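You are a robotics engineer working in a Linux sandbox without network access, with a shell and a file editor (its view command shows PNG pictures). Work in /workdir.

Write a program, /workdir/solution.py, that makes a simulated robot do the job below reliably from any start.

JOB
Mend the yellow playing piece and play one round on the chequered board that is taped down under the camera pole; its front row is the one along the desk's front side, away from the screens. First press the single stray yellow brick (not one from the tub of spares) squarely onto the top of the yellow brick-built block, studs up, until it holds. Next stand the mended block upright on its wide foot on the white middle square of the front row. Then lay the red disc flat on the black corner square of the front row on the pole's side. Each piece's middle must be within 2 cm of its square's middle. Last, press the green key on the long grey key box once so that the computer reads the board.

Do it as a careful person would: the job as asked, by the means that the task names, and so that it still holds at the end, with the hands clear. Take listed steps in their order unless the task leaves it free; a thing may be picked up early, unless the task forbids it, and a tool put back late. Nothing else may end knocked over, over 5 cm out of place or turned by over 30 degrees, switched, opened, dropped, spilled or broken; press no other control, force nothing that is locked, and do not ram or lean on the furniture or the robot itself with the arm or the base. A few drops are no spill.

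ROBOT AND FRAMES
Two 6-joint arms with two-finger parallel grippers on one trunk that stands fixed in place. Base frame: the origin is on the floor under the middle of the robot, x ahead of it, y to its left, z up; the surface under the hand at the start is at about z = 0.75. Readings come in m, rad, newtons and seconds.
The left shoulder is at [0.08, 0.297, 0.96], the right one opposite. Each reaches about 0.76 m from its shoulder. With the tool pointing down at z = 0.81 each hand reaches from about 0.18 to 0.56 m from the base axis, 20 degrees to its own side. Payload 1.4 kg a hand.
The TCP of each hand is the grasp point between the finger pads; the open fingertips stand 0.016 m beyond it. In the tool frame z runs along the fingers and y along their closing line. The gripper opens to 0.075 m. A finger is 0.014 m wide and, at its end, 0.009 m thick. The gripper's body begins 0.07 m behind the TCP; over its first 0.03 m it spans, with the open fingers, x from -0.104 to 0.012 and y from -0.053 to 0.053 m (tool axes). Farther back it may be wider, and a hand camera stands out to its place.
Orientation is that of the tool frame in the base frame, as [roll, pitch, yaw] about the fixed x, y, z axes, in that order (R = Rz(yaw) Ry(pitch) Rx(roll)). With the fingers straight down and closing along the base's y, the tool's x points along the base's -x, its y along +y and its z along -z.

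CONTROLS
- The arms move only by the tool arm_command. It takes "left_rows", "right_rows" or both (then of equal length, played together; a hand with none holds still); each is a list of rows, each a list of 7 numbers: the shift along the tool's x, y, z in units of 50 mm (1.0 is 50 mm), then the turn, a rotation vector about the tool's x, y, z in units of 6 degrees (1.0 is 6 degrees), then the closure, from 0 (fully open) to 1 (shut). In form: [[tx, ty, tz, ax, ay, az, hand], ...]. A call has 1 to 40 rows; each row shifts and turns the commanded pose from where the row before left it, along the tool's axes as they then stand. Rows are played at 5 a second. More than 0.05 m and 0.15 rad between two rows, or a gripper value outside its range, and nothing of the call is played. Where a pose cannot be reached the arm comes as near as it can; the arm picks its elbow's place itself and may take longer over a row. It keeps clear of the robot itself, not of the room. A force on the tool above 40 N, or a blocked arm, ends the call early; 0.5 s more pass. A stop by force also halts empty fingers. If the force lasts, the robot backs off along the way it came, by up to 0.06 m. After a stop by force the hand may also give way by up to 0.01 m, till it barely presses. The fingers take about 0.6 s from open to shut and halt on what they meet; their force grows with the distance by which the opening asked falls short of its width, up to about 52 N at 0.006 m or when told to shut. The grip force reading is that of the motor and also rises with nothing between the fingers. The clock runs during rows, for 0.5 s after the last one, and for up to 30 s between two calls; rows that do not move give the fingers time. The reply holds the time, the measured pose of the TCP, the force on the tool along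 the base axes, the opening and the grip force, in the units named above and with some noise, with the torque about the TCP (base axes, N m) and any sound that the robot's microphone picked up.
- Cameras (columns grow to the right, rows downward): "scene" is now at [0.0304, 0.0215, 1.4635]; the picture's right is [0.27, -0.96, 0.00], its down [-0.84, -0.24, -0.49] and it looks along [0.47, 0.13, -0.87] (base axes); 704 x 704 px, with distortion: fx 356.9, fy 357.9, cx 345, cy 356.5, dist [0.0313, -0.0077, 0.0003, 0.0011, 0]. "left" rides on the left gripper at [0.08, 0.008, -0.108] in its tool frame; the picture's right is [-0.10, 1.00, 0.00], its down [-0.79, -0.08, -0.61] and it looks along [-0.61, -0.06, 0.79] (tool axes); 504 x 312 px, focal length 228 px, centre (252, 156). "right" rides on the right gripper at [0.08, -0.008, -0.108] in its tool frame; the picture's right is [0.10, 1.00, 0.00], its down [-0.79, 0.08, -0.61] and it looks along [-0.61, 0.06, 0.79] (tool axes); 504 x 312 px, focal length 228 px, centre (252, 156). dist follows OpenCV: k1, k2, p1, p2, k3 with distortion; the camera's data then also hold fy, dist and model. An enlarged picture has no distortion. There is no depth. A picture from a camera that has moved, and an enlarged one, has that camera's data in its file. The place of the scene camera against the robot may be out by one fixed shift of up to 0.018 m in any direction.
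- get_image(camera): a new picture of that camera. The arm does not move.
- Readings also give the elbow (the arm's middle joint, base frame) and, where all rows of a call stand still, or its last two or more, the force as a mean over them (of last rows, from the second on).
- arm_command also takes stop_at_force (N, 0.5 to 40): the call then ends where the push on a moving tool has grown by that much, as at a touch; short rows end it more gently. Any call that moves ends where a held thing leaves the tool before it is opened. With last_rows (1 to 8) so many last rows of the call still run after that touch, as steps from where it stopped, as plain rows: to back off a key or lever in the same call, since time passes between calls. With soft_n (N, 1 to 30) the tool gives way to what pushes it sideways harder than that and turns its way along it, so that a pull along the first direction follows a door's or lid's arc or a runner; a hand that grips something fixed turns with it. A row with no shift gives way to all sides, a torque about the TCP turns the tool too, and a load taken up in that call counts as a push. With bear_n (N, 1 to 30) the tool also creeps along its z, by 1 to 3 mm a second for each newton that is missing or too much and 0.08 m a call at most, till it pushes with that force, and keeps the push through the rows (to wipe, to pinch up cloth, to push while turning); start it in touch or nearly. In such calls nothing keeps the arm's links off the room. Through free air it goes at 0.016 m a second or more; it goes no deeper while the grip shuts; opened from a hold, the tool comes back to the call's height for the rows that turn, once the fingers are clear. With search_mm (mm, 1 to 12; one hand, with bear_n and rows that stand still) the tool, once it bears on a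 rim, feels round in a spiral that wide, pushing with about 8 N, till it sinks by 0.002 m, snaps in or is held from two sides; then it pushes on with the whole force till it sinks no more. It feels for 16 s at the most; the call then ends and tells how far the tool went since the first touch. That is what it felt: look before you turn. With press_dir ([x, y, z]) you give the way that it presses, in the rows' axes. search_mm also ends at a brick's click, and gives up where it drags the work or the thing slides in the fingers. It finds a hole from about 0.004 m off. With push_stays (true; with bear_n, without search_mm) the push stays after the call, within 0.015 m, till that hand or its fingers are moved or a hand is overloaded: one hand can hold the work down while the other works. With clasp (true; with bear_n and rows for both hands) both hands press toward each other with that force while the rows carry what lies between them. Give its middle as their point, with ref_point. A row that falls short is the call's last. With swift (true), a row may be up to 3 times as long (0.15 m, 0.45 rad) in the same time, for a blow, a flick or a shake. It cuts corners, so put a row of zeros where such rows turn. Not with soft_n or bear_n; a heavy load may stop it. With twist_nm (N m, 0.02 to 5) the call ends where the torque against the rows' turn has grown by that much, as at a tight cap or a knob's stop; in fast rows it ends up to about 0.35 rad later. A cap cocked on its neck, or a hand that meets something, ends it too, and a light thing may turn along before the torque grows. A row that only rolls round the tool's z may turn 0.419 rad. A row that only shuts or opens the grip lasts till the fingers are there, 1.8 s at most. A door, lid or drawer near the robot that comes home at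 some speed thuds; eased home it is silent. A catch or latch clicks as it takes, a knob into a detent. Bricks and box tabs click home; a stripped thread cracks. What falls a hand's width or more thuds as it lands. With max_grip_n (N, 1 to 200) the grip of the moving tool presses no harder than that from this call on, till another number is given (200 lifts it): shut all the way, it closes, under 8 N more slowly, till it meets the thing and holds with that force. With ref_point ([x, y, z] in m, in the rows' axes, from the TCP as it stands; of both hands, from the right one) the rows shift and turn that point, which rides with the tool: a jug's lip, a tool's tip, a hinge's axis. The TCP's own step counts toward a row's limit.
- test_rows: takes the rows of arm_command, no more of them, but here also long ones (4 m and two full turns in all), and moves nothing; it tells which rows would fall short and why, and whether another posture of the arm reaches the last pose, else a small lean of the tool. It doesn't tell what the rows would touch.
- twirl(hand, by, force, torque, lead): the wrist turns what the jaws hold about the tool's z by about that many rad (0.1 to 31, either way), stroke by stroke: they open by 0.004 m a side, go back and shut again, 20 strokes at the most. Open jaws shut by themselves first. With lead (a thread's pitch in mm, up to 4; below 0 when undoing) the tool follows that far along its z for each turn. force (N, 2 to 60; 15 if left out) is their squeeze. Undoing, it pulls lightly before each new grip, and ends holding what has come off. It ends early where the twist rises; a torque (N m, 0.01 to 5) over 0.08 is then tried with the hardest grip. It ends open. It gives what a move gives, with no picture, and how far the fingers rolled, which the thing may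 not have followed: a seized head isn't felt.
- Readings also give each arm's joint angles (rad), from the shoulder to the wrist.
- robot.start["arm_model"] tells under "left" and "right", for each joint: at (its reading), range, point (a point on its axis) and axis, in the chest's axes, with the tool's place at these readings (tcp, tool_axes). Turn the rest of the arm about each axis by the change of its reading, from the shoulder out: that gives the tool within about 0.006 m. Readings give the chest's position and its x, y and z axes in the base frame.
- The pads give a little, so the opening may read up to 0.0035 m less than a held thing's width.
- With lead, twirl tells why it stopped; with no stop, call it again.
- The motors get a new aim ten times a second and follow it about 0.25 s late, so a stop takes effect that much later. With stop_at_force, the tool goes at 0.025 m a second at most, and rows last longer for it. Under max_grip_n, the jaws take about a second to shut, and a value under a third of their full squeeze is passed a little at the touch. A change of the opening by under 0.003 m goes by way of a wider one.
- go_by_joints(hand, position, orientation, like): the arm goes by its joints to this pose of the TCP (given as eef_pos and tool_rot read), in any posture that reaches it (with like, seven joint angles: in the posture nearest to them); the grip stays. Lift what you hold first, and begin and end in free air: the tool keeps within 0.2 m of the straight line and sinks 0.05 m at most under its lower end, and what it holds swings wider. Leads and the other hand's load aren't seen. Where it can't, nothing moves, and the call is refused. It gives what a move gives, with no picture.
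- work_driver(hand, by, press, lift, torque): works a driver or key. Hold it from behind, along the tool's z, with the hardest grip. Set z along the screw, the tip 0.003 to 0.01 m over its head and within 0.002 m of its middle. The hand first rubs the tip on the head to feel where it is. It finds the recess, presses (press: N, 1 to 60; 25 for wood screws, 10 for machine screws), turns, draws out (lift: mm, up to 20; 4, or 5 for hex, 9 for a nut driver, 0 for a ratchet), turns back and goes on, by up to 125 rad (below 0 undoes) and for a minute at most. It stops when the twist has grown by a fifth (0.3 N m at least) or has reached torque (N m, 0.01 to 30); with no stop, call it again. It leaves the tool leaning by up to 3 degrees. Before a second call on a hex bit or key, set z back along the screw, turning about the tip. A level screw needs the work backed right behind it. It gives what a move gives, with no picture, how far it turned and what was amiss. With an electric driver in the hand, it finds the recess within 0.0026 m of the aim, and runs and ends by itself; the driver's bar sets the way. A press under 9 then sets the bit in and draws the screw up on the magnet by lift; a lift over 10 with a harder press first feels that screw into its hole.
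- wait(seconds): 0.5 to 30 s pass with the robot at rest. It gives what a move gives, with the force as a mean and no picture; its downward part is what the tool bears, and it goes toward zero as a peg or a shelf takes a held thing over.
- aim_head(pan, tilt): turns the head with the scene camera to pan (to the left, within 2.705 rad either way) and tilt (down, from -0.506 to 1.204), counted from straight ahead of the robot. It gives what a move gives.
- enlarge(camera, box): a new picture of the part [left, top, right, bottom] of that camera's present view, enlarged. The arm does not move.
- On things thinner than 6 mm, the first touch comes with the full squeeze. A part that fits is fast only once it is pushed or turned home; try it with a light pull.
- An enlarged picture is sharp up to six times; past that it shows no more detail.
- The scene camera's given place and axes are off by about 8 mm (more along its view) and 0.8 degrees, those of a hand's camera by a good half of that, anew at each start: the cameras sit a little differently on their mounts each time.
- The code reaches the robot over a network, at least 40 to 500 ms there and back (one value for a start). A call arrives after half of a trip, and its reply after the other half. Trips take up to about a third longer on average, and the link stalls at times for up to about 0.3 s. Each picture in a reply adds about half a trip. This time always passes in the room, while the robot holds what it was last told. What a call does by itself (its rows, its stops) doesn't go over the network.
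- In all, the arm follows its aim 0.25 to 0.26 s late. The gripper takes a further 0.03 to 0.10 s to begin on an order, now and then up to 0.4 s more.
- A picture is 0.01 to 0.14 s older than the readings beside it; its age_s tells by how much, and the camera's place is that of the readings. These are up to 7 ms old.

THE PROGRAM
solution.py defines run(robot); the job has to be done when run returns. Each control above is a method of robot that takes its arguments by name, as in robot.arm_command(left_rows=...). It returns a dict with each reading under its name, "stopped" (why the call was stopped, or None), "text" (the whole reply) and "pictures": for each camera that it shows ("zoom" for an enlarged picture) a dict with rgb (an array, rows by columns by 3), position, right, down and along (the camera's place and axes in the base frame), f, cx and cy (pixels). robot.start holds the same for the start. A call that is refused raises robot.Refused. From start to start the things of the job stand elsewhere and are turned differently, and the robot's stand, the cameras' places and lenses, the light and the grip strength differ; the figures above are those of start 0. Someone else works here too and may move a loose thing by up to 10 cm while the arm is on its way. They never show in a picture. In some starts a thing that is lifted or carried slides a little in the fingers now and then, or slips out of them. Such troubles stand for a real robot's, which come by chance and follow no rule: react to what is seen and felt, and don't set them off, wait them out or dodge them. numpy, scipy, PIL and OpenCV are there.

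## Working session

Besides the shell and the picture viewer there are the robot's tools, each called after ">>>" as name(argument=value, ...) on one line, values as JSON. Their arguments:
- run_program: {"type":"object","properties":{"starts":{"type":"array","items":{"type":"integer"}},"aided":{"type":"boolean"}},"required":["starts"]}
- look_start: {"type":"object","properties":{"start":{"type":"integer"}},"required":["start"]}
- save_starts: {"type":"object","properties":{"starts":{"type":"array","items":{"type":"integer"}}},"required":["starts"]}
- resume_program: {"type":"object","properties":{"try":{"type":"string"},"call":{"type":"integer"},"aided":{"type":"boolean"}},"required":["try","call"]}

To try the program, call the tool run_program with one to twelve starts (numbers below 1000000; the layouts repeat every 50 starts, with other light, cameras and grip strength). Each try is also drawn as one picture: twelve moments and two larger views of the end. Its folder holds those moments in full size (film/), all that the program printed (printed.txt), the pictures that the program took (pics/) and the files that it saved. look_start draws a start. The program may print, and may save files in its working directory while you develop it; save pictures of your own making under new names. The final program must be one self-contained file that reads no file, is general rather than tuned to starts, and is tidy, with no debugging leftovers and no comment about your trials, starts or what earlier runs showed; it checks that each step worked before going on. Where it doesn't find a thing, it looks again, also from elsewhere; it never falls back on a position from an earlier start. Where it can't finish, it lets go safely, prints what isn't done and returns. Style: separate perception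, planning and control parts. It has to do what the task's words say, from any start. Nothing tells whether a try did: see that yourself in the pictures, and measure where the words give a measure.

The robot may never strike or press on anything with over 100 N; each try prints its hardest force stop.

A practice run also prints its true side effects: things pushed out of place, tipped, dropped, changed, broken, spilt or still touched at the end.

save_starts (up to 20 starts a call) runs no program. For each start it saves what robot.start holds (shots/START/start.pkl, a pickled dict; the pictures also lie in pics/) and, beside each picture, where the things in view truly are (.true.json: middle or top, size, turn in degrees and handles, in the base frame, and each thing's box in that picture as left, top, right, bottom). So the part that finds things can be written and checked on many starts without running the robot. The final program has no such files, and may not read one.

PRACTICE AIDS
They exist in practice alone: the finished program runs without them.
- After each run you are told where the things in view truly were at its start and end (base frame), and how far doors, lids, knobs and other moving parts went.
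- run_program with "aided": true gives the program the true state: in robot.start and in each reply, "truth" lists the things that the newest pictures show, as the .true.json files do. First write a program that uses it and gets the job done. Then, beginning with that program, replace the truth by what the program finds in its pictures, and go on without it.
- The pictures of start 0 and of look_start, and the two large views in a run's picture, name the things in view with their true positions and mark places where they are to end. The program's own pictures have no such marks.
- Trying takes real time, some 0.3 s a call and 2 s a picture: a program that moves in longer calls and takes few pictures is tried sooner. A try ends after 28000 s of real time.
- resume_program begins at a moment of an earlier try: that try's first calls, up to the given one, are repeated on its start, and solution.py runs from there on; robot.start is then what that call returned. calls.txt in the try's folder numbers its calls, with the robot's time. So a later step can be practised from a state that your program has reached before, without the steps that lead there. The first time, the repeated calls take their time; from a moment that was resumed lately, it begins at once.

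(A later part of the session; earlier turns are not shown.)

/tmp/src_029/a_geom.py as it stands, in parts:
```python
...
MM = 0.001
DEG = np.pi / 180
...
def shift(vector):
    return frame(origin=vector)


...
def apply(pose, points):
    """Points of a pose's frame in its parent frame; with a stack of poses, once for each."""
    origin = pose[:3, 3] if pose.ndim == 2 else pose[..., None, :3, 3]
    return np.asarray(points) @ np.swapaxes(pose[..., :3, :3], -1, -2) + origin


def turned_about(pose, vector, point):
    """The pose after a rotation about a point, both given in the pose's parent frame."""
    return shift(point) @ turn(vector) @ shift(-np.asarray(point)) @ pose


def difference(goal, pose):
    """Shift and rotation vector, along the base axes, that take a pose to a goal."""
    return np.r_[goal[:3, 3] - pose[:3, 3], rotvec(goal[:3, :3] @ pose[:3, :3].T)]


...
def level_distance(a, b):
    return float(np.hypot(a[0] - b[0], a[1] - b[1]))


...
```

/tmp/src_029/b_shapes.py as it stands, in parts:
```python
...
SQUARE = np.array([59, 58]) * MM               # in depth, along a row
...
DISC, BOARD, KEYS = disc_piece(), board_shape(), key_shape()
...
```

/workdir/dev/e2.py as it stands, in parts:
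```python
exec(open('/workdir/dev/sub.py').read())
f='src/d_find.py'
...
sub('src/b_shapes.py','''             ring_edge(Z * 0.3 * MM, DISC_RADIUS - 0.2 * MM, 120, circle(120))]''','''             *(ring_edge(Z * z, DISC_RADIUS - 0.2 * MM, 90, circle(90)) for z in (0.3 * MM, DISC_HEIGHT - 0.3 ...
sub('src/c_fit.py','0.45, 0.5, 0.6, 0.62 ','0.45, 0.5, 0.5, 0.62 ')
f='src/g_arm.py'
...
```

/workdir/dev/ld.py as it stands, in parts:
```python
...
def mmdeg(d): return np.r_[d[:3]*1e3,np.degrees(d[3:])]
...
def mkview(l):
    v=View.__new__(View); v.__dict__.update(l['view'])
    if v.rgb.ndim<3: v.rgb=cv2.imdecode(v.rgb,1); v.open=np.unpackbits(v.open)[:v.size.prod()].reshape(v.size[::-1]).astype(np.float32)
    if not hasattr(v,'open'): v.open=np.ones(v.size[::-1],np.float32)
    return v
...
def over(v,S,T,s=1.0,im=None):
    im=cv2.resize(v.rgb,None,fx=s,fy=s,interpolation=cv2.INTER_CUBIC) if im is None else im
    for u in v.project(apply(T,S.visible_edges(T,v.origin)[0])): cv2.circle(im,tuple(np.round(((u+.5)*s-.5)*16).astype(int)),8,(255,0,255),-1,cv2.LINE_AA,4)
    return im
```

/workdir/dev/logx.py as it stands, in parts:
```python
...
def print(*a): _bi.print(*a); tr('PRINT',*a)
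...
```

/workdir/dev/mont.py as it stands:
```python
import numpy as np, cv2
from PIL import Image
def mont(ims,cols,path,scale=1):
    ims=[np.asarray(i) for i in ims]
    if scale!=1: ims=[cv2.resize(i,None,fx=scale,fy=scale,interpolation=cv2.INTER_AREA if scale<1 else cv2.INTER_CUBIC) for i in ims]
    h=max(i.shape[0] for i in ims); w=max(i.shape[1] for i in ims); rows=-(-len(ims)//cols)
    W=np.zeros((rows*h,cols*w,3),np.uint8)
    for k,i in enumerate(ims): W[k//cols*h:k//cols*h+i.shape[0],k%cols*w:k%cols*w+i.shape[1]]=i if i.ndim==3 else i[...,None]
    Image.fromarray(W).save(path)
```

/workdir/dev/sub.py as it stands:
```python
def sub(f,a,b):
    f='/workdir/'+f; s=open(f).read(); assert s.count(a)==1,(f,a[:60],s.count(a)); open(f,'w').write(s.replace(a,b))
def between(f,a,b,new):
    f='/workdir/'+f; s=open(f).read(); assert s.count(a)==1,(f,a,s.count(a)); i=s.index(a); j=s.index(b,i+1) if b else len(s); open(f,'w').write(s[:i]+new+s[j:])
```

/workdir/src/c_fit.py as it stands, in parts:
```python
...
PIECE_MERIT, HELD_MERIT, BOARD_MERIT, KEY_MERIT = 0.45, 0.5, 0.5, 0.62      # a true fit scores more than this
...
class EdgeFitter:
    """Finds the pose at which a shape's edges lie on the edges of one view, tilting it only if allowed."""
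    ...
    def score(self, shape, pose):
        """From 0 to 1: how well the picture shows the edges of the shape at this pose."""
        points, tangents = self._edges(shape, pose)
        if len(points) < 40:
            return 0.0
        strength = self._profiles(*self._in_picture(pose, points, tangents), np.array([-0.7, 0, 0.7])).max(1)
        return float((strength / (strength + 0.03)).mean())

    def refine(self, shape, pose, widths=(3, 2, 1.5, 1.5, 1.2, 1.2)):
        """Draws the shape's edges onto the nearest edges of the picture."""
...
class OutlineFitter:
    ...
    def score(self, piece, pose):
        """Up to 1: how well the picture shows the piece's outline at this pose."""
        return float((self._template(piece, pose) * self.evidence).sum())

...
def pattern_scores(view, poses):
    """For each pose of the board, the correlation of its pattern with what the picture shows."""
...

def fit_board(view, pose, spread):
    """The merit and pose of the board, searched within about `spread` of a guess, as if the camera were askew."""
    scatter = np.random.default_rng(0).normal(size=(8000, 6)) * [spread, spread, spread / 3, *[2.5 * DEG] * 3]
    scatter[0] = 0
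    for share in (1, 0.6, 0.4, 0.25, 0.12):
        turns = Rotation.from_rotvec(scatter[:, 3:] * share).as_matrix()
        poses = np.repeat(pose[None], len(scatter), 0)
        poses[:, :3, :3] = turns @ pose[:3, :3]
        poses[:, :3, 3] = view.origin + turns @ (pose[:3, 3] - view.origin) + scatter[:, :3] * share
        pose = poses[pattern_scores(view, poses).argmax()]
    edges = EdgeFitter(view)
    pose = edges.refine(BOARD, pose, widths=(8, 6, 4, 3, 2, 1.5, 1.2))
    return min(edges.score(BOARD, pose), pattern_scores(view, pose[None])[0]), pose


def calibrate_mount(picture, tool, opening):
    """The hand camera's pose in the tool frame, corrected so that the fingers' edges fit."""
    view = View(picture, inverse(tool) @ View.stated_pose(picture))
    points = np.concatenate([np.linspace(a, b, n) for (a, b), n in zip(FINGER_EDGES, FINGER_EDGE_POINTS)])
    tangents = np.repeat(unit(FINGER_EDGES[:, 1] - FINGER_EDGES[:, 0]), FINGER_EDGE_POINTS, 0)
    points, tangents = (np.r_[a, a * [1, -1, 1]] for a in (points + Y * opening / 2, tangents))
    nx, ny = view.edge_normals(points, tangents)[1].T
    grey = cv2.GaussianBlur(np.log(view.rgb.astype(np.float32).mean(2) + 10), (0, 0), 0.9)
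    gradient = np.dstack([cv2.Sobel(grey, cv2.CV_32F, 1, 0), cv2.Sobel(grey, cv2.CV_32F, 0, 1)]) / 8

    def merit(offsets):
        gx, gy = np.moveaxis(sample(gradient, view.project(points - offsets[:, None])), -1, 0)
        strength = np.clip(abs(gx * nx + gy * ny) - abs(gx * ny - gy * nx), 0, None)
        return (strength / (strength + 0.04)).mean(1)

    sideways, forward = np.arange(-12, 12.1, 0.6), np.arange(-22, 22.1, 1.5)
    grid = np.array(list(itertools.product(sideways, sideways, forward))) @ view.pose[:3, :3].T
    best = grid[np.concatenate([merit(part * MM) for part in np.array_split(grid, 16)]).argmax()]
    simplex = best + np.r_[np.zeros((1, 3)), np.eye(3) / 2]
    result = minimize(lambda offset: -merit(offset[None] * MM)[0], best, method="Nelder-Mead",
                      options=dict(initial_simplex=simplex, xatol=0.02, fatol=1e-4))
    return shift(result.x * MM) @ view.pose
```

```bash
cd /workdir; python3 - <<'E'
exec(open('/workdir/dev/ld.py').read())
C=pickle.load(open('/tmp/boards.pkl','rb')); A={(c[0],c[1]):c for c in C}
l,g=A['029_start32',50][2:4]; T64=A['029_start32',64][5]; v=mkview(l)
m,B=fit_board(v,T64,8*MM); print(m,mmdeg(difference(B,g)),EdgeFitter(v).score(BOARD,B),pattern_scores(v,B[None]))
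ims=[over(v,BOARD,T64,1.4),over(v,BOARD,B,1.4),over(v,BOARD,g,1.4)]
v2=mkview(A['029_start32',64][2]); ims.append(over(v2,BOARD,T64,1.4))
mont(ims,2,'/workdir/dev/m1.png',1)
E
```

```text
0.8641283 [ 11.6 -31.6  39.4  -4.4  -6.   -1. ] 0.9100729388530475 [0.9]
```

View /workdir/dev/m1.png

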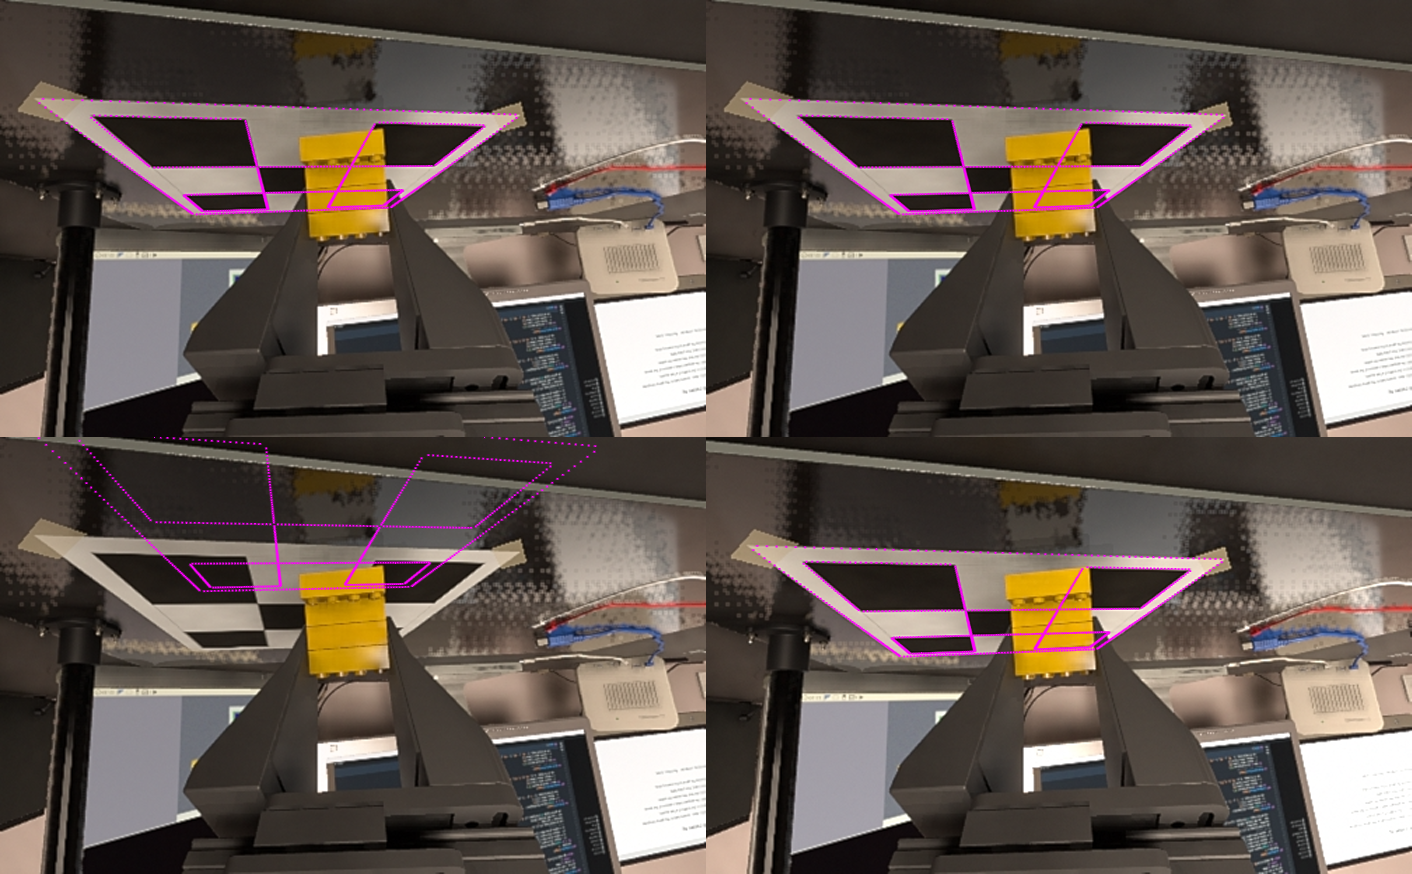

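```bash
cd /workdir; python3 - <<'E'
exec(open('dev/sub.py').read())
between('src/c_fit.py','def fit_board(view','def calibrate_mount','''def fit_board(view, guess, spreads):
    """The board's pose, or None. It is sought within one spread of a guess after another,
    as if the camera were shifted by about that much and turned by about 10 degrees to 6 cm."""
    edges, random = EdgeFitter(view), np.random.default_rng(0)
    for spread in spreads:
        pose, scatter = guess, random.normal(size=(6000, 6)) * [1, 1, 0.5, 3, 3, 3] * spread
        scatter[0] = 0
        for share in (1, 0.5, 0.3, 0.15):
            turns = Rotation.from_rotvec(scatter[:, 3:] * share).as_matrix()
            poses = np.repeat(pose[None], len(scatter), 0)
            poses[:, :3, :3] = turns @ pose[:3, :3]
            poses[:, :3, 3] = view.origin + turns @ (pose[:3, 3] - view.origin) + scatter[:, :3] * share
            pose = poses[pattern_scores(view, poses).argmax()]
        pose = edges.refine(BOARD, pose, widths=(8, 6, 4, 3, 2, 1.5, 1.2))
        if min(edges.score(BOARD, pose), pattern_scores(view, pose[None])[0]) > BOARD_MERIT:
            return pose
    return None


''')
E
cat > dev/t20.py <<'E'
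exec(open('/workdir/dev/ld.py').read())
C=pickle.load(open('/tmp/boards.pkl','rb')); A={(c[0],c[1]):c for c in C}
def one(k):
    n,i,l,g,s,T=C[k]; v=mkview(l); r=np.random.default_rng(k); out=[]
    if s<0.5: T=A['029_start32',64][5]
    for j in range(4):
        e=r.normal(size=6)*[.014,.014,.004,2.8*DEG,2.8*DEG,2.8*DEG]*1.5; G=g if j==0 else shift(e[:3])@turned_about(T,e[3:],v.origin)
        B=fit_board(v,G,np.array([15,20,25,30,30])*MM); d=0 if B is None else level_distance(apply(B,-X*SQUARE[0]),apply(T,-X*SQUARE[0])); o=0 if B is None else 1 if d<4*MM else 2
        out.append(o)
        if o!=1: print(n,i,j,o,'%.0f'%(d*1e3),mmdeg(e))
    return out
from multiprocessing import Pool
t=time.time()
with Pool(2) as p: R=np.concatenate(p.map(one,range(len(C)),1))
print(np.bincount(R,minlength=3),time.time()-t)
E
OMP_NUM_THREADS=1 python3 dev/t20.py
```

```text
026_start30 36 1 2 85 [-30.3  21.4  -3.6   8.8   3.1  -2.3]
[  0 263   1] 104.66775274276733
```

```bash
cd /workdir; wc -l src/*.py; cat src/a_geom.py src/b_shapes.py
```

```text
  100 src/a_geom.py
  161 src/b_shapes.py
  347 src/c_fit.py
  201 src/d_find.py
   85 src/e_chain.py
  252 src/f_plan.py
  235 src/g_arm.py
  354 src/h_job.py
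 1735 total
"""Mend the yellow block, set it and the red disc on the taped board, press the green key.

The file has four parts: geometry, perception, planning and control. Poses are 4 x 4
matrices in the base frame, lengths are in metres and angles in radians.
"""
import copy
import functools
import itertools
from collections import defaultdict, namedtuple

import cv2
import numpy as np
from scipy.ndimage import gaussian_filter1d
from scipy.optimize import minimize
from scipy.spatial.transform import Rotation

# ======================================================================================
# Geometry
# ======================================================================================

MM = 0.001
DEG = np.pi / 180
X, Y, Z = np.eye(3)
CORNERS = np.array(list(itertools.product((-1, 1), repeat=3)))


def rotation(vector):
    """The matrix of a rotation vector."""
    return cv2.Rodrigues(np.asarray(vector, float))[0]


def rotvec(matrix):
    """The rotation vector of a matrix."""
    return Rotation.from_matrix(matrix).as_rotvec()


def frame(axes=np.eye(3), origin=(0, 0, 0)):
    pose = np.eye(4)
    pose[:3, :3], pose[:3, 3] = axes, origin
    return pose


def turn(vector):
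    return frame(rotation(vector))


def shift(vector):
    return frame(origin=vector)


def inverse(pose):
    return np.linalg.inv(pose)


def apply(pose, points):
    """Points of a pose's frame in its parent frame; with a stack of poses, once for each."""
    origin = pose[:3, 3] if pose.ndim == 2 else pose[..., None, :3, 3]
    return np.asarray(points) @ np.swapaxes(pose[..., :3, :3], -1, -2) + origin


def turned_about(pose, vector, point):
    """The pose after a rotation about a point, both given in the pose's parent frame."""
    return shift(point) @ turn(vector) @ shift(-np.asarray(point)) @ pose


def difference(goal, pose):
    """Shift and rotation vector, along the base axes, that take a pose to a goal."""
    return np.r_[goal[:3, 3] - pose[:3, 3], rotvec(goal[:3, :3] @ pose[:3, :3].T)]


def displaced(pose, step):
    """The pose after a step as `difference` gives it."""
    return frame(rotation(step[3:]) @ pose[:3, :3], pose[:3, 3] + step[:3])


def dot(a, b):
    return (a * b).sum(-1)


def unit(vector):
    return vector / (np.linalg.norm(vector, axis=-1, keepdims=True) + 1e-12)


def heading(vector):
    return np.arctan2(vector[1], vector[0])


def level_distance(a, b):
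    return float(np.hypot(a[0] - b[0], a[1] - b[1]))


def circle(count):
    angles = np.linspace(0, 2 * np.pi, count, endpoint=False)
    return np.c_[np.cos(angles), np.sin(angles), np.zeros(count)]


def steps_within(limit, step):
    """Evenly spaced values from -limit to limit, zero among them."""
    count = int(round(limit / step))
    return np.linspace(-limit, limit, 2 * count + 1) if count else [0]


# ======================================================================================
# Perception: what the things look like
# ======================================================================================

DESK_LEVEL = 0.75
BOARD_LEVEL = DESK_LEVEL + 3 * MM
KEY_BOX_LEVEL = DESK_LEVEL + 30 * MM

STUD_PITCH = 8 * MM
BRICK_SIZE = np.array([31.8, 15.8, 9.6]) * MM
DISC_RADIUS, DISC_HEIGHT = 24.5 * MM, 6 * MM
SQUARE = np.array([59, 58]) * MM               # in depth, along a row
PAPER = 1.5 * SQUARE + 11 * MM                 # half the board with its white margin
KEY_PITCH, KEY_RECESS, KEY_CAP, KEY_HEIGHT = 34 * MM, 25.5 * MM, 20.6 * MM, 5 * MM


def line_edge(a, b, spacing=0.9 * MM):
    """An edge is a stack of points, their tangents and the way they face (zero for any way)."""
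    points = np.linspace(a, b, int(np.linalg.norm(np.subtract(b, a)) / spacing) + 2)[1:-1]
    return np.stack(np.broadcast_arrays(points, unit(np.subtract(b, a)), np.zeros(3)))


def ring_edge(middle, radius, count, facing):
    ring = circle(count)
    return np.stack(np.broadcast_arrays(middle + radius * ring, np.cross(ring, Z), facing))


def box_edges(middle, size, spacing=0.9 * MM):
    corners = np.unique(middle + CORNERS * size / 2, axis=0)
    return [line_edge(a, b, spacing) for a, b in itertools.combinations(corners, 2) if np.count_nonzero(a != b) == 1]


class Shape:
    """A rigid thing as its edges and the boxes (middle, size) that can hide them."""

    def __init__(self, edges, boxes=(), middle=(0, 0, 0)):
        self.points, self.tangents, self.facing = np.concatenate(edges, 1)
        self.boxes, self.middle = boxes, np.array(middle, float)

    def visible_edges(self, pose, eye):
        """Points and tangents, in the shape's frame, of the edges that an eye can see."""
        sight = unit(apply(inverse(pose), eye) - self.points) + 1e-9
        seen = (dot(self.facing, sight) > 0.12) | ~self.facing.any(1)
        for middle, size in self.boxes:
            near = (middle - size / 2 + 1e-5 - self.points) / sight
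            far = (middle + size / 2 - 1e-5 - self.points) / sight
            enters, leaves = np.minimum(near, far).max(1), np.maximum(near, far).min(1)
            seen &= ~((enters < leaves) & (leaves > 0))
        return self.points[seen], self.tangents[seen]


class Piece(Shape):
    """A loose thing. Its origin lies in the middle of its underside.

    `solids` are the corners of its convex parts and `attitudes` the turns in which it can lie,
    upright first. `widths` pairs each axis along which it can be pinched with its width there.
    """

    def __init__(self, name, colour, height, edges, boxes, solids, widths, downs, symmetry):
        super().__init__(edges, boxes, Z * height / 2)
        self.name, self.colour, self.height = name, colour, height
        self.solids, self.corners = solids, np.concatenate(solids)
        self.span = np.linalg.norm(np.ptp(self.corners, axis=0))
        self.widths, self.symmetry = widths, symmetry
        self.attitudes = [np.eye(4)] + [turn(unit(np.cross(Z, down) + 1e-9 * X) * np.arccos(-unit(down)[2]))
                                        for down in downs]

    def placed(self, pose):
        return [apply(pose, solid) for solid in self.solids]

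    def resting(self, attitude, spot):
        """The pose in which the piece lies on a spot, turned as the attitude is."""
        middle, lowest = apply(attitude, self.middle), apply(attitude, self.corners)[:, 2].min()
        return shift(spot - [middle[0], middle[1], lowest]) @ attitude

    def settled(self, pose, spot):
        """The resting pose on a spot that is nearest to a measured pose."""
        mirrored = [attitude[2, :3] * [side, side, 1] for attitude in self.attitudes for side in (1, -1)]
        up = pose[:3, :3] @ max(mirrored, key=lambda axis: axis @ pose[2, :3])
        return self.resting(turn(np.cross(up, Z)) @ frame(pose[:3, :3]), spot)

    def resting_poses(self, spot):
        """Every way in which the piece can lie on a spot."""
        poses = []
        for attitude in self.attitudes:
            period = self.symmetry if abs(attitude[2, 2]) > 0.99 else 2 * np.pi
            poses += [self.resting(turn(Z * yaw) @ attitude, spot) for yaw in np.arange(0, period, 10 * DEG)]
        return poses


def is_upright(pose):
    return pose[2, 2] > np.cos(20 * DEG)


def brick_piece(name, storeys):
    """The single brick (no storeys), or a foot of two bricks with so many storeys on it."""
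    height = (storeys + 1) * BRICK_SIZE[2]
    columns = STUD_PITCH * np.array([-1.5, -0.5, 0.5, 1.5])
    studs = [(x, y, height) for x in columns for y in columns[1:3]]
    seats = [(0, 0, level * BRICK_SIZE[2]) for level in range(bool(storeys), storeys + 1)]
    if storeys:
        seats += [(0, -STUD_PITCH, 0), (0, STUD_PITCH, 0)]
        studs += [(x, y, BRICK_SIZE[2]) for x in columns for y in columns[::3]]
    boxes = [(seat + Z * BRICK_SIZE[2] / 2, BRICK_SIZE) for seat in seats]
    solids = [middle + CORNERS * size / 2 for middle, size in boxes]
    edges = [edge for box in boxes for edge in box_edges(*box)]
    for stud in np.array(studs):
        solids.append(np.r_[circle(8), circle(8) + Z * 0.75] * 2.4 * MM + stud)
        edges += [ring_edge(stud + Z * 1.8 * MM, 2.35 * MM, 16, Z), ring_edge(stud + Z * 1.8 * MM, 0.85 * MM, 8, Z),
                  ring_edge(stud, 2.4 * MM, 16, circle(16))]
    edges += [ring_edge(X * x * STUD_PITCH, 3.2 * MM, 20, -Z) for x in (-1, 0, 1) if not storeys]
    flank = Y * storeys * BRICK_SIZE[2] + Z * STUD_PITCH if storeys else Y
    return Piece(name, "yellow", height, edges, boxes, solids, widths=[(X, BRICK_SIZE[0]), (Y, BRICK_SIZE[1])],
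                 downs=[flank, X, Z], symmetry=np.pi)


def disc_piece():
    rim = circle(32) * DISC_RADIUS
    edges = [ring_edge(Z * (DISC_HEIGHT - 0.3 * MM), DISC_RADIUS - 0.2 * MM, 120, Z),
             *(ring_edge(Z * z, DISC_RADIUS - 0.2 * MM, 90, circle(90)) for z in (0.3 * MM, DISC_HEIGHT - 0.3 * MM))]
    return Piece("disc", "red", DISC_HEIGHT, edges, [], [np.r_[rim, rim + Z * DISC_HEIGHT]],
                 widths=[(axis, 2 * DISC_RADIUS) for axis in circle(24)[:12]], downs=[], symmetry=1 * DEG)


def board_shape():
    """The board; its origin lies in the middle square and x runs from the front row to the back."""
    edges = box_edges(np.zeros(3), np.r_[2 * PAPER, 0], 3 * MM)
    for row, column in ((0, 0), (-1, -1), (-1, 1), (1, -1), (1, 1)):
        edges += box_edges(np.r_[SQUARE * [row, column], 0], np.r_[SQUARE, 0], 2 * MM)
    return Shape(edges)


def key_shape():
    """Three keys in a row along x; the origin lies on the box's top, under the first."""
    edges, boxes = [], []
    for place in np.arange(3)[:, None] * X * KEY_PITCH:
        edges += box_edges(place, (X + Y) * KEY_RECESS)
        edges += box_edges(place + Z * (KEY_HEIGHT - 0.7 * MM), (X + Y) * KEY_CAP)
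        boxes.append((place + Z * 2 * MM, (X + Y) * KEY_CAP + Z * 4 * MM))
    return Shape(edges, boxes)


BRICK, BLOCK, MENDED = brick_piece("brick", 0), brick_piece("block", 2), brick_piece("mended block", 3)
DISC, BOARD, KEYS = disc_piece(), board_shape(), key_shape()

FINGER_EDGES = np.array([                      # tool x, distance behind the pad, tool z
    [[6.1, 0.2, -2.4], [6.2, 3.3, -52.4]],
    [[5.2, 0.0, 14.5], [-3.8, 0.0, 14.6]],
    [[-8.5, -0.3, 11.1], [-37.7, 1.2, -21.6]],
    [[7.7, 2.2, 9.6], [7.9, 5.6, -10.3]],
    [[8.1, 6.3, -15.3], [8.1, 16.7, -40.0]]]) * MM
FINGER_EDGE_POINTS = (20, 4, 14, 10, 14)


def gripper_solids(tool, opening):
    """The corners of the two fingers and of the body behind them, for masking what they hide."""
    finger = np.r_[FINGER_EDGES.reshape(-1, 3), [[-45 * MM, 18 * MM, -52 * MM]]] + Y * opening / 2
    body = (CORNERS * [55, 53, 20] + [-47, 0, -75]) * MM
    return [apply(tool, solid) for solid in (finger, finger * [1, -1, 1], body)]
```

```bash
cd /workdir; cat src/c_fit.py
```

```text
# ======================================================================================
# Perception: fitting shapes to pictures
# ======================================================================================

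PIECE_MERIT, HELD_MERIT, BOARD_MERIT, KEY_MERIT = 0.45, 0.5, 0.5, 0.62      # a true fit scores more than this


class View:
    """A picture with the pose of its camera and the solids that are known to block its sight."""

    def __init__(self, picture, pose, hidden=()):
        self.rgb, self.pose = picture["rgb"], pose
        self.origin = self.pose[:3, 3]
        self.focal = np.array([picture["f"], picture.get("fy") or picture["f"]])
        self.centre = np.array([picture["cx"], picture["cy"]]) - 0.5
        self.size = np.array(self.rgb.shape[1::-1])
        if picture.get("dist") is not None:
            matrix = np.array([[self.focal[0], 0, self.centre[0]], [0, self.focal[1], self.centre[1]], [0, 0, 1]])
            self.rgb = cv2.undistort(self.rgb, matrix, np.array(picture["dist"], float))
        self.open = np.ones(self.rgb.shape[:2], np.float32)
        self.hide(hidden)

    def hide(self, solids):
        self.open = self.open * (1 - cv2.dilate(self.outline(solids), np.ones((7, 7), np.uint8)))

    @staticmethod
    def stated_pose(picture):
        axes = np.array([picture["right"], picture["down"], picture["along"]]).T
        return frame(Rotation.from_matrix(axes).as_matrix(), picture["position"])

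    def around(self, point, radius):
        """The part of the view within a radius of a point."""
        part, middle, half = copy.copy(self), self.project(point), radius * self.scale_at(point)
        low = np.clip(middle - half, 0, self.size - 32).astype(int)
        high = np.clip(middle + half, low + 32, self.size).astype(int)
        part.rgb, part.open = (image[low[1]:high[1], low[0]:high[0]] for image in (self.rgb, self.open))
        part.centre, part.size = self.centre - low, high - low
        return part

    def local(self, points):
        return (np.asarray(points) - self.origin) @ self.pose[:3, :3]

    def project(self, points):
        local = self.local(points)
        return local[..., :2] / np.maximum(local[..., 2:], 1e-3) * self.focal + self.centre

    def rays(self, pixels):
        flat = (np.asarray(pixels, float) - self.centre) / self.focal
        return unit(np.concatenate([flat, np.ones_like(flat[..., :1])], -1) @ self.pose[:3, :3].T)

    def on_level(self, pixels, height):
        """Where the pixels' rays meet a level plane."""
        rays = self.rays(pixels)
        return self.origin + rays * (height - self.origin[2]) / np.minimum(rays[..., 2:], -1e-3)

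    def values_at(self, image, points):
        return sample(image, self.project(points))

    def scale_at(self, point):
        """Pixels to the metre at a point."""
        return self.focal[0] / self.local(point)[2]

    def slid(self, shape, pose, pixels):
        """A shape's pose after it has slid over the picture by so many pixels."""
        return shift(self.pose[:3, :2] @ pixels / self.scale_at(apply(pose, shape.middle))) @ pose

    def outline(self, solids, scale=1.0):
        """The mask of convex solids, each given by its corners."""
        mask = np.zeros((int(self.size[1] * scale), int(self.size[0] * scale)), np.uint8)
        for corners in solids:
            pixels = np.clip((self.project(corners) + 0.5) * scale - 0.5, -2e4, 2e4)
            cv2.fillConvexPoly(mask, cv2.convexHull(np.round(pixels * 16).astype(np.int32)), 1, shift=4)
        return mask

    def edge_normals(self, points, tangents):
        """The pixels of points on edges, and the edges' normals in the picture."""
        pixels = self.project(points)
        along = self.project(points + tangents * 1e-4) - pixels
        return pixels, unit(np.stack([along[..., 1], -along[..., 0]], -1))


def sample(image, pixels):
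    """Values of an image between its pixels; zero outside."""
    flat = np.ascontiguousarray(pixels, np.float32).reshape(-1, pixels.shape[-2], 2)
    values = cv2.remap(image, flat, None, cv2.INTER_LINEAR, borderValue=0)
    return values.reshape(pixels.shape[:-1] + image.shape[2:])


class EdgeFitter:
    """Finds the pose at which a shape's edges lie on the edges of one view, tilting it only if allowed."""

    BINS = 8

    def __init__(self, view, may_tilt=True):
        self.view = view
        self.damping = np.diag([1e4] * 3 + [30 if may_tilt else 1e12] * 2 + [30])
        rgb = view.rgb.astype(np.float32)
        light = rgb[..., :2].mean(2)
        norm = 32 * (cv2.GaussianBlur(light, (0, 0), 5) + 15)
        self.tensor = np.zeros(light.shape + (2,), np.float32)
        for channel in (light, light - rgb[..., 2]):
            smooth = cv2.GaussianBlur(channel, (0, 0), 0.8)
            gx, gy = cv2.Scharr(smooth, cv2.CV_32F, 1, 0) / norm, cv2.Scharr(smooth, cv2.CV_32F, 0, 1) / norm
            self.tensor += np.dstack([gx * gx - gy * gy, 2 * gx * gy])

    @staticmethod
    def _across(tensor, normals):
        nx, ny = normals[..., 0], normals[..., 1]
        return np.sqrt(np.clip(tensor[..., 0] * (nx * nx - ny * ny) + tensor[..., 1] * 2 * nx * ny, 0, None))

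    def _profiles(self, pixels, normals, offsets):
        """Edge strength along each point's normal."""
        spots = pixels[:, None] + normals[:, None] * offsets[:, None]
        return self._across(sample(self.tensor, spots), normals[:, None])

    def _edges(self, shape, pose):
        points, tangents = shape.visible_edges(pose, self.view.origin)
        clear = self.view.values_at(self.view.open, apply(pose, points)) > 0.9
        return points[clear], tangents[clear]

    def _in_picture(self, pose, points, tangents):
        return self.view.edge_normals(apply(pose, points), tangents @ pose[:3, :3].T)

    def score(self, shape, pose):
        """From 0 to 1: how well the picture shows the edges of the shape at this pose."""
        points, tangents = self._edges(shape, pose)
        if len(points) < 40:
            return 0.0
        strength = self._profiles(*self._in_picture(pose, points, tangents), np.array([-0.7, 0, 0.7])).max(1)
        return float((strength / (strength + 0.03)).mean())

    def refine(self, shape, pose, widths=(3, 2, 1.5, 1.5, 1.2, 1.2)):
        """Draws the shape's edges onto the nearest edges of the picture."""
        for width in widths:
            points, tangents = self._edges(shape, pose)
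            if len(points) < 40:
                break
            pixels, normals = self._in_picture(pose, points, tangents)
            offsets = np.arange(-2.5 * width - 2, 2.5 * width + 2.01, 0.25)
            strength = gaussian_filter1d(self._profiles(pixels, normals, offsets), 3.5, axis=1)
            peaks = (strength >= np.roll(strength, 1, 1)) & (strength > np.roll(strength, -1, 1))
            peaks[:, [0, -1]] = False
            merit = peaks * strength / (strength + 0.04) * np.exp(-0.5 * (offsets / (1.5 * width)) ** 2)
            targets = pixels + normals * offsets[merit.argmax(1), None]
            for _ in range(4):
                placed = apply(pose, points)
                local = self.view.local(placed)
                miss = ((self.view.project(placed) - targets) * normals).sum(1)
                slope = np.c_[normals, -(normals * local[:, :2]).sum(1) / local[:, 2]] / local[:, 2:]
                slope = slope @ self.view.pose[:3, :3].T * self.view.focal[0]
                jacobian = np.c_[slope, np.cross(placed - pose[:3, 3], slope)]
                weighted = jacobian.T * merit.max(1) / (1 + (miss / (0.6 * width)) ** 2)
                pose = displaced(pose, -np.linalg.solve(weighted @ jacobian + self.damping, weighted @ miss))
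        return pose

    def _response_maps(self):
        """Half-size maps of edge strength, one for each edge direction."""
        maps = []
        for normal in circle(2 * self.BINS)[:self.BINS].astype(np.float32):
            strength = self._across(self.tensor, normal)
            strength = cv2.GaussianBlur(cv2.dilate(strength / (strength + 0.05), np.ones((3, 3))), (0, 0), 1.2)
            strength = strength[::2, ::2]
            maps.append((strength - 0.7 * cv2.GaussianBlur(strength, (0, 0), 3.5)) * self.view.open[::2, ::2])
        return np.array(maps)

    def search(self, shape, guesses, radius, tries=4):
        """Slides each guess over the picture by up to `radius`; returns the best score and pose."""
        scale = self.view.scale_at(apply(guesses[0], shape.middle))
        reach = int(np.clip(radius * scale / 2, 2, 24))
        maps = np.pad(self._response_maps, [(0, 0), (2 * reach,) * 2, (2 * reach,) * 2])
        windows = np.lib.stride_tricks.sliding_window_view(maps, (2 * reach + 1,) * 2, (1, 2))
        found, seen_at = [], None
        for pose in guesses:
            if seen_at is None or np.trace(seen_at[:3, :3].T @ pose[:3, :3]) < 1 + 2 * np.cos(12 * DEG):
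                seen_at = pose
                points, tangents = (a[::2] for a in shape.visible_edges(pose, self.view.origin))
            pixels, normals = self._in_picture(pose, points, tangents)
            bins = np.round(heading(normals.T) / np.pi * self.BINS).astype(int) % self.BINS
            cells = np.clip(np.round(pixels / 2).astype(int) + reach, 0, np.array(windows.shape[2:0:-1]) - 1)
            response = windows[bins, cells[:, 1], cells[:, 0]].mean(0)
            row, column = np.unravel_index(response.argmax(), response.shape)
            found.append((response.max(), pose, 2 * (np.array([column, row]) - reach)))
        results = []
        for _, pose, slide in sorted(found, key=lambda item: -item[0])[:tries]:
            pose = self.refine(shape, self.view.slid(shape, pose, slide))
            results.append((self.score(shape, pose), pose))
        return max(results, key=lambda item: item[0])


def poses_around(shape, pose, eye, tilt, yaw, depth):
    """Guesses around a pose, within so much tilt, yaw and distance from the eye."""
    middle = apply(pose, shape.middle)
    sight = unit(middle - eye)
    across = unit(np.cross(Z, sight))
    return [shift(sight * d) @ turned_about(pose, a * across + b * np.cross(across, Z) + c * Z, middle)
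            for c in steps_within(yaw, 3 * DEG) for a in steps_within(tilt, 3 * DEG)
            for b in steps_within(tilt, 4 * DEG) for d in steps_within(depth, 4 * MM)]


def colour_mask(rgb, colour):
    red, green, blue = np.moveaxis(cv2.GaussianBlur(rgb.astype(np.float32), (0, 0), 0.7), 2, 0)
    if colour == "yellow":
        mask = (green - blue > 0.45 * green + 5) & (green > 0.55 * red) & (green < 1.1 * red)
    elif colour == "red":
        mask = (red - np.maximum(green, blue) > 0.22 * red + 6) & (abs(green - blue) < 0.45 * (red - green))
    else:
        mask = (green - red > 0.3 * green + 5) & (green - blue > 0.2 * green + 3)
    return mask.astype(np.uint8)


def colour_spots(view, colour, level):
    """The places on a level where patches of a colour lie that are about as large as a piece."""
    mask = cv2.morphologyEx(colour_mask(view.rgb, colour) * (view.open > 0), cv2.MORPH_CLOSE, np.ones((3, 3)))
    _, _, stats, centres = cv2.connectedComponentsWithStats(mask)
    spots = view.on_level(centres[1:], level)
    sizes = [np.sqrt(area) / view.scale_at(spot) for area, spot in zip(stats[1:, cv2.CC_STAT_AREA], spots)]
    return [spot for spot, size in zip(spots, sizes) if 8 * MM < size < 70 * MM]


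class OutlineFitter:
    """Compares a piece's outline with the patches of its colour in one view."""

    RESOLUTION = 1.2 / MM

    def __init__(self, view, colour, spot):
        self.view, self.scale = view, self.RESOLUTION / view.scale_at(spot)
        size = tuple((view.size * self.scale).astype(int))
        evidence = (colour_mask(view.rgb, colour) - np.float32(0.5)) * view.open
        self.evidence = cv2.resize(evidence, size, interpolation=cv2.INTER_AREA)
        self.open = cv2.resize(view.open, size, interpolation=cv2.INTER_AREA)

    def _template(self, piece, pose):
        """Weights that ask for the colour inside the outline, and for none in a rim around it."""
        inside = self.view.outline(piece.placed(pose), self.scale)
        rim = (cv2.dilate(inside, np.ones((7, 7), np.uint8)) - inside) * self.open
        inside = inside * self.open
        return inside / max(inside.sum(), 50) - rim / max(rim.sum(), 50)

    def score(self, piece, pose):
        """Up to 1: how well the picture shows the piece's outline at this pose."""
        return float((self._template(piece, pose) * self.evidence).sum())

    def slide(self, piece, pose, radius):
        """Slides a pose over the picture by up to `radius`; returns the best score and pose."""
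        reach, template = int(radius * self.RESOLUTION), self._template(piece, pose)
        x, y, width, height = cv2.boundingRect((template != 0).astype(np.uint8))
        if not width:
            return 0.0, pose
        window = np.pad(self.evidence, reach)[y:y + height + 2 * reach, x:x + width + 2 * reach]
        response = cv2.matchTemplate(window, template[y:y + height, x:x + width], cv2.TM_CCORR)
        _, score, _, place = cv2.minMaxLoc(response)
        return score, self.view.slid(piece, pose, (np.array(place) - reach) / self.scale)


def fit_piece(view, piece, guesses, radius, tilt=0.0, depth=0.0):
    """Finds a piece by its outline among the guesses and then by its edges.

    Returns the pose, or None, and the evidence for it, which grows with the length of edge that fits.
    """
    middle = apply(guesses[0], piece.middle)
    view = view.around(middle, piece.span / 2 + radius + 6 * MM)
    outlines = OutlineFitter(view, piece.colour, middle)
    rough = sorted((outlines.slide(piece, guess, radius) for guess in guesses), key=lambda fit: -fit[0])
    distinct = []
    for score, pose in rough:
        alike = any(np.linalg.norm(difference(pose, other)[3:]) < 25 * DEG for other in distinct)
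        if score > max(0.4, rough[0][0] - 0.12) and len(distinct) < 4 and not alike:
            distinct.append(pose)
    edges, fits = EdgeFitter(view, may_tilt=tilt > 0), [(None, 0.0)]
    for pose in distinct:
        yaw = min(6 * DEG, piece.symmetry)
        score, pose = edges.search(piece, poses_around(piece, pose, view.origin, tilt, yaw, depth), 4 * MM, 3)
        outline, length = outlines.score(piece, pose), len(piece.visible_edges(pose, view.origin)[0])
        if score * outline > PIECE_MERIT:
            fits.append((pose, (score - 0.4) * length * outline ** 2))
    return max(fits, key=lambda fit: fit[1])


def board_pattern():
    """Points spread over the board and a little beyond it, and whether each is white."""
    along = np.array([-108, -93, -78, -58, -39, -19, 0, 19, 39, 58, 78, 93, 108]) * MM
    points = np.array(list(itertools.product(along, along, [0])))
    square = np.round(points[:, :2] / SQUARE)
    black = (abs(square).max(1) <= 1) & (square.sum(1) % 2 == 0)
    return points, ((abs(points[:, :2]) < PAPER).all(1) & ~black).astype(np.float32)


PATTERN_POINTS, PATTERN_WHITE = board_pattern()


def pattern_scores(view, poses):
    """For each pose of the board, the correlation of its pattern with what the picture shows."""
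    image = np.dstack([cv2.GaussianBlur(view.rgb.min(2).astype(np.float32), (0, 0), 1) / 255, view.open])
    scores = []
    for part in np.array_split(poses, len(poses) // 4000 + 1):
        grey, weight = np.moveaxis(view.values_at(image, apply(part, PATTERN_POINTS)), -1, 0)
        total = weight.sum(1, keepdims=True) + 1e-6
        grey, white = (values - dot(values, weight)[:, None] / total for values in (grey, PATTERN_WHITE))
        spread = np.sqrt((dot(grey ** 2, weight) + 0.003 * total[:, 0]) * dot(white ** 2, weight)) + 1e-6
        scores.append(dot(grey * white, weight) / spread * np.minimum(total[:, 0] / 50, 1))
    return np.concatenate(scores)


def fit_board(view, guess, spreads):
    """The board's pose, or None. It is sought within one spread of a guess after another,
    as if the camera were shifted by about that much and turned by about 10 degrees to 6 cm."""
    edges, random = EdgeFitter(view), np.random.default_rng(0)
    for spread in spreads:
        pose, scatter = guess, random.normal(size=(6000, 6)) * [1, 1, 0.5, 3, 3, 3] * spread
        scatter[0] = 0
        for share in (1, 0.5, 0.3, 0.15):
            turns = Rotation.from_rotvec(scatter[:, 3:] * share).as_matrix()
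            poses = np.repeat(pose[None], len(scatter), 0)
            poses[:, :3, :3] = turns @ pose[:3, :3]
            poses[:, :3, 3] = view.origin + turns @ (pose[:3, 3] - view.origin) + scatter[:, :3] * share
            pose = poses[pattern_scores(view, poses).argmax()]
        pose = edges.refine(BOARD, pose, widths=(8, 6, 4, 3, 2, 1.5, 1.2))
        if min(edges.score(BOARD, pose), pattern_scores(view, pose[None])[0]) > BOARD_MERIT:
            return pose
    return None


def calibrate_mount(picture, tool, opening):
    """The hand camera's pose in the tool frame, corrected so that the fingers' edges fit."""
    view = View(picture, inverse(tool) @ View.stated_pose(picture))
    points = np.concatenate([np.linspace(a, b, n) for (a, b), n in zip(FINGER_EDGES, FINGER_EDGE_POINTS)])
    tangents = np.repeat(unit(FINGER_EDGES[:, 1] - FINGER_EDGES[:, 0]), FINGER_EDGE_POINTS, 0)
    points, tangents = (np.r_[a, a * [1, -1, 1]] for a in (points + Y * opening / 2, tangents))
    nx, ny = view.edge_normals(points, tangents)[1].T
    grey = cv2.GaussianBlur(np.log(view.rgb.astype(np.float32).mean(2) + 10), (0, 0), 0.9)
    gradient = np.dstack([cv2.Sobel(grey, cv2.CV_32F, 1, 0), cv2.Sobel(grey, cv2.CV_32F, 0, 1)]) / 8

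    def merit(offsets):
        gx, gy = np.moveaxis(sample(gradient, view.project(points - offsets[:, None])), -1, 0)
        strength = np.clip(abs(gx * nx + gy * ny) - abs(gx * ny - gy * nx), 0, None)
        return (strength / (strength + 0.04)).mean(1)

    sideways, forward = np.arange(-12, 12.1, 0.6), np.arange(-22, 22.1, 1.5)
    grid = np.array(list(itertools.product(sideways, sideways, forward))) @ view.pose[:3, :3].T
    best = grid[np.concatenate([merit(part * MM) for part in np.array_split(grid, 16)]).argmax()]
    simplex = best + np.r_[np.zeros((1, 3)), np.eye(3) / 2]
    result = minimize(lambda offset: -merit(offset[None] * MM)[0], best, method="Nelder-Mead",
                      options=dict(initial_simplex=simplex, xatol=0.02, fatol=1e-4))
    return shift(result.x * MM) @ view.pose
```

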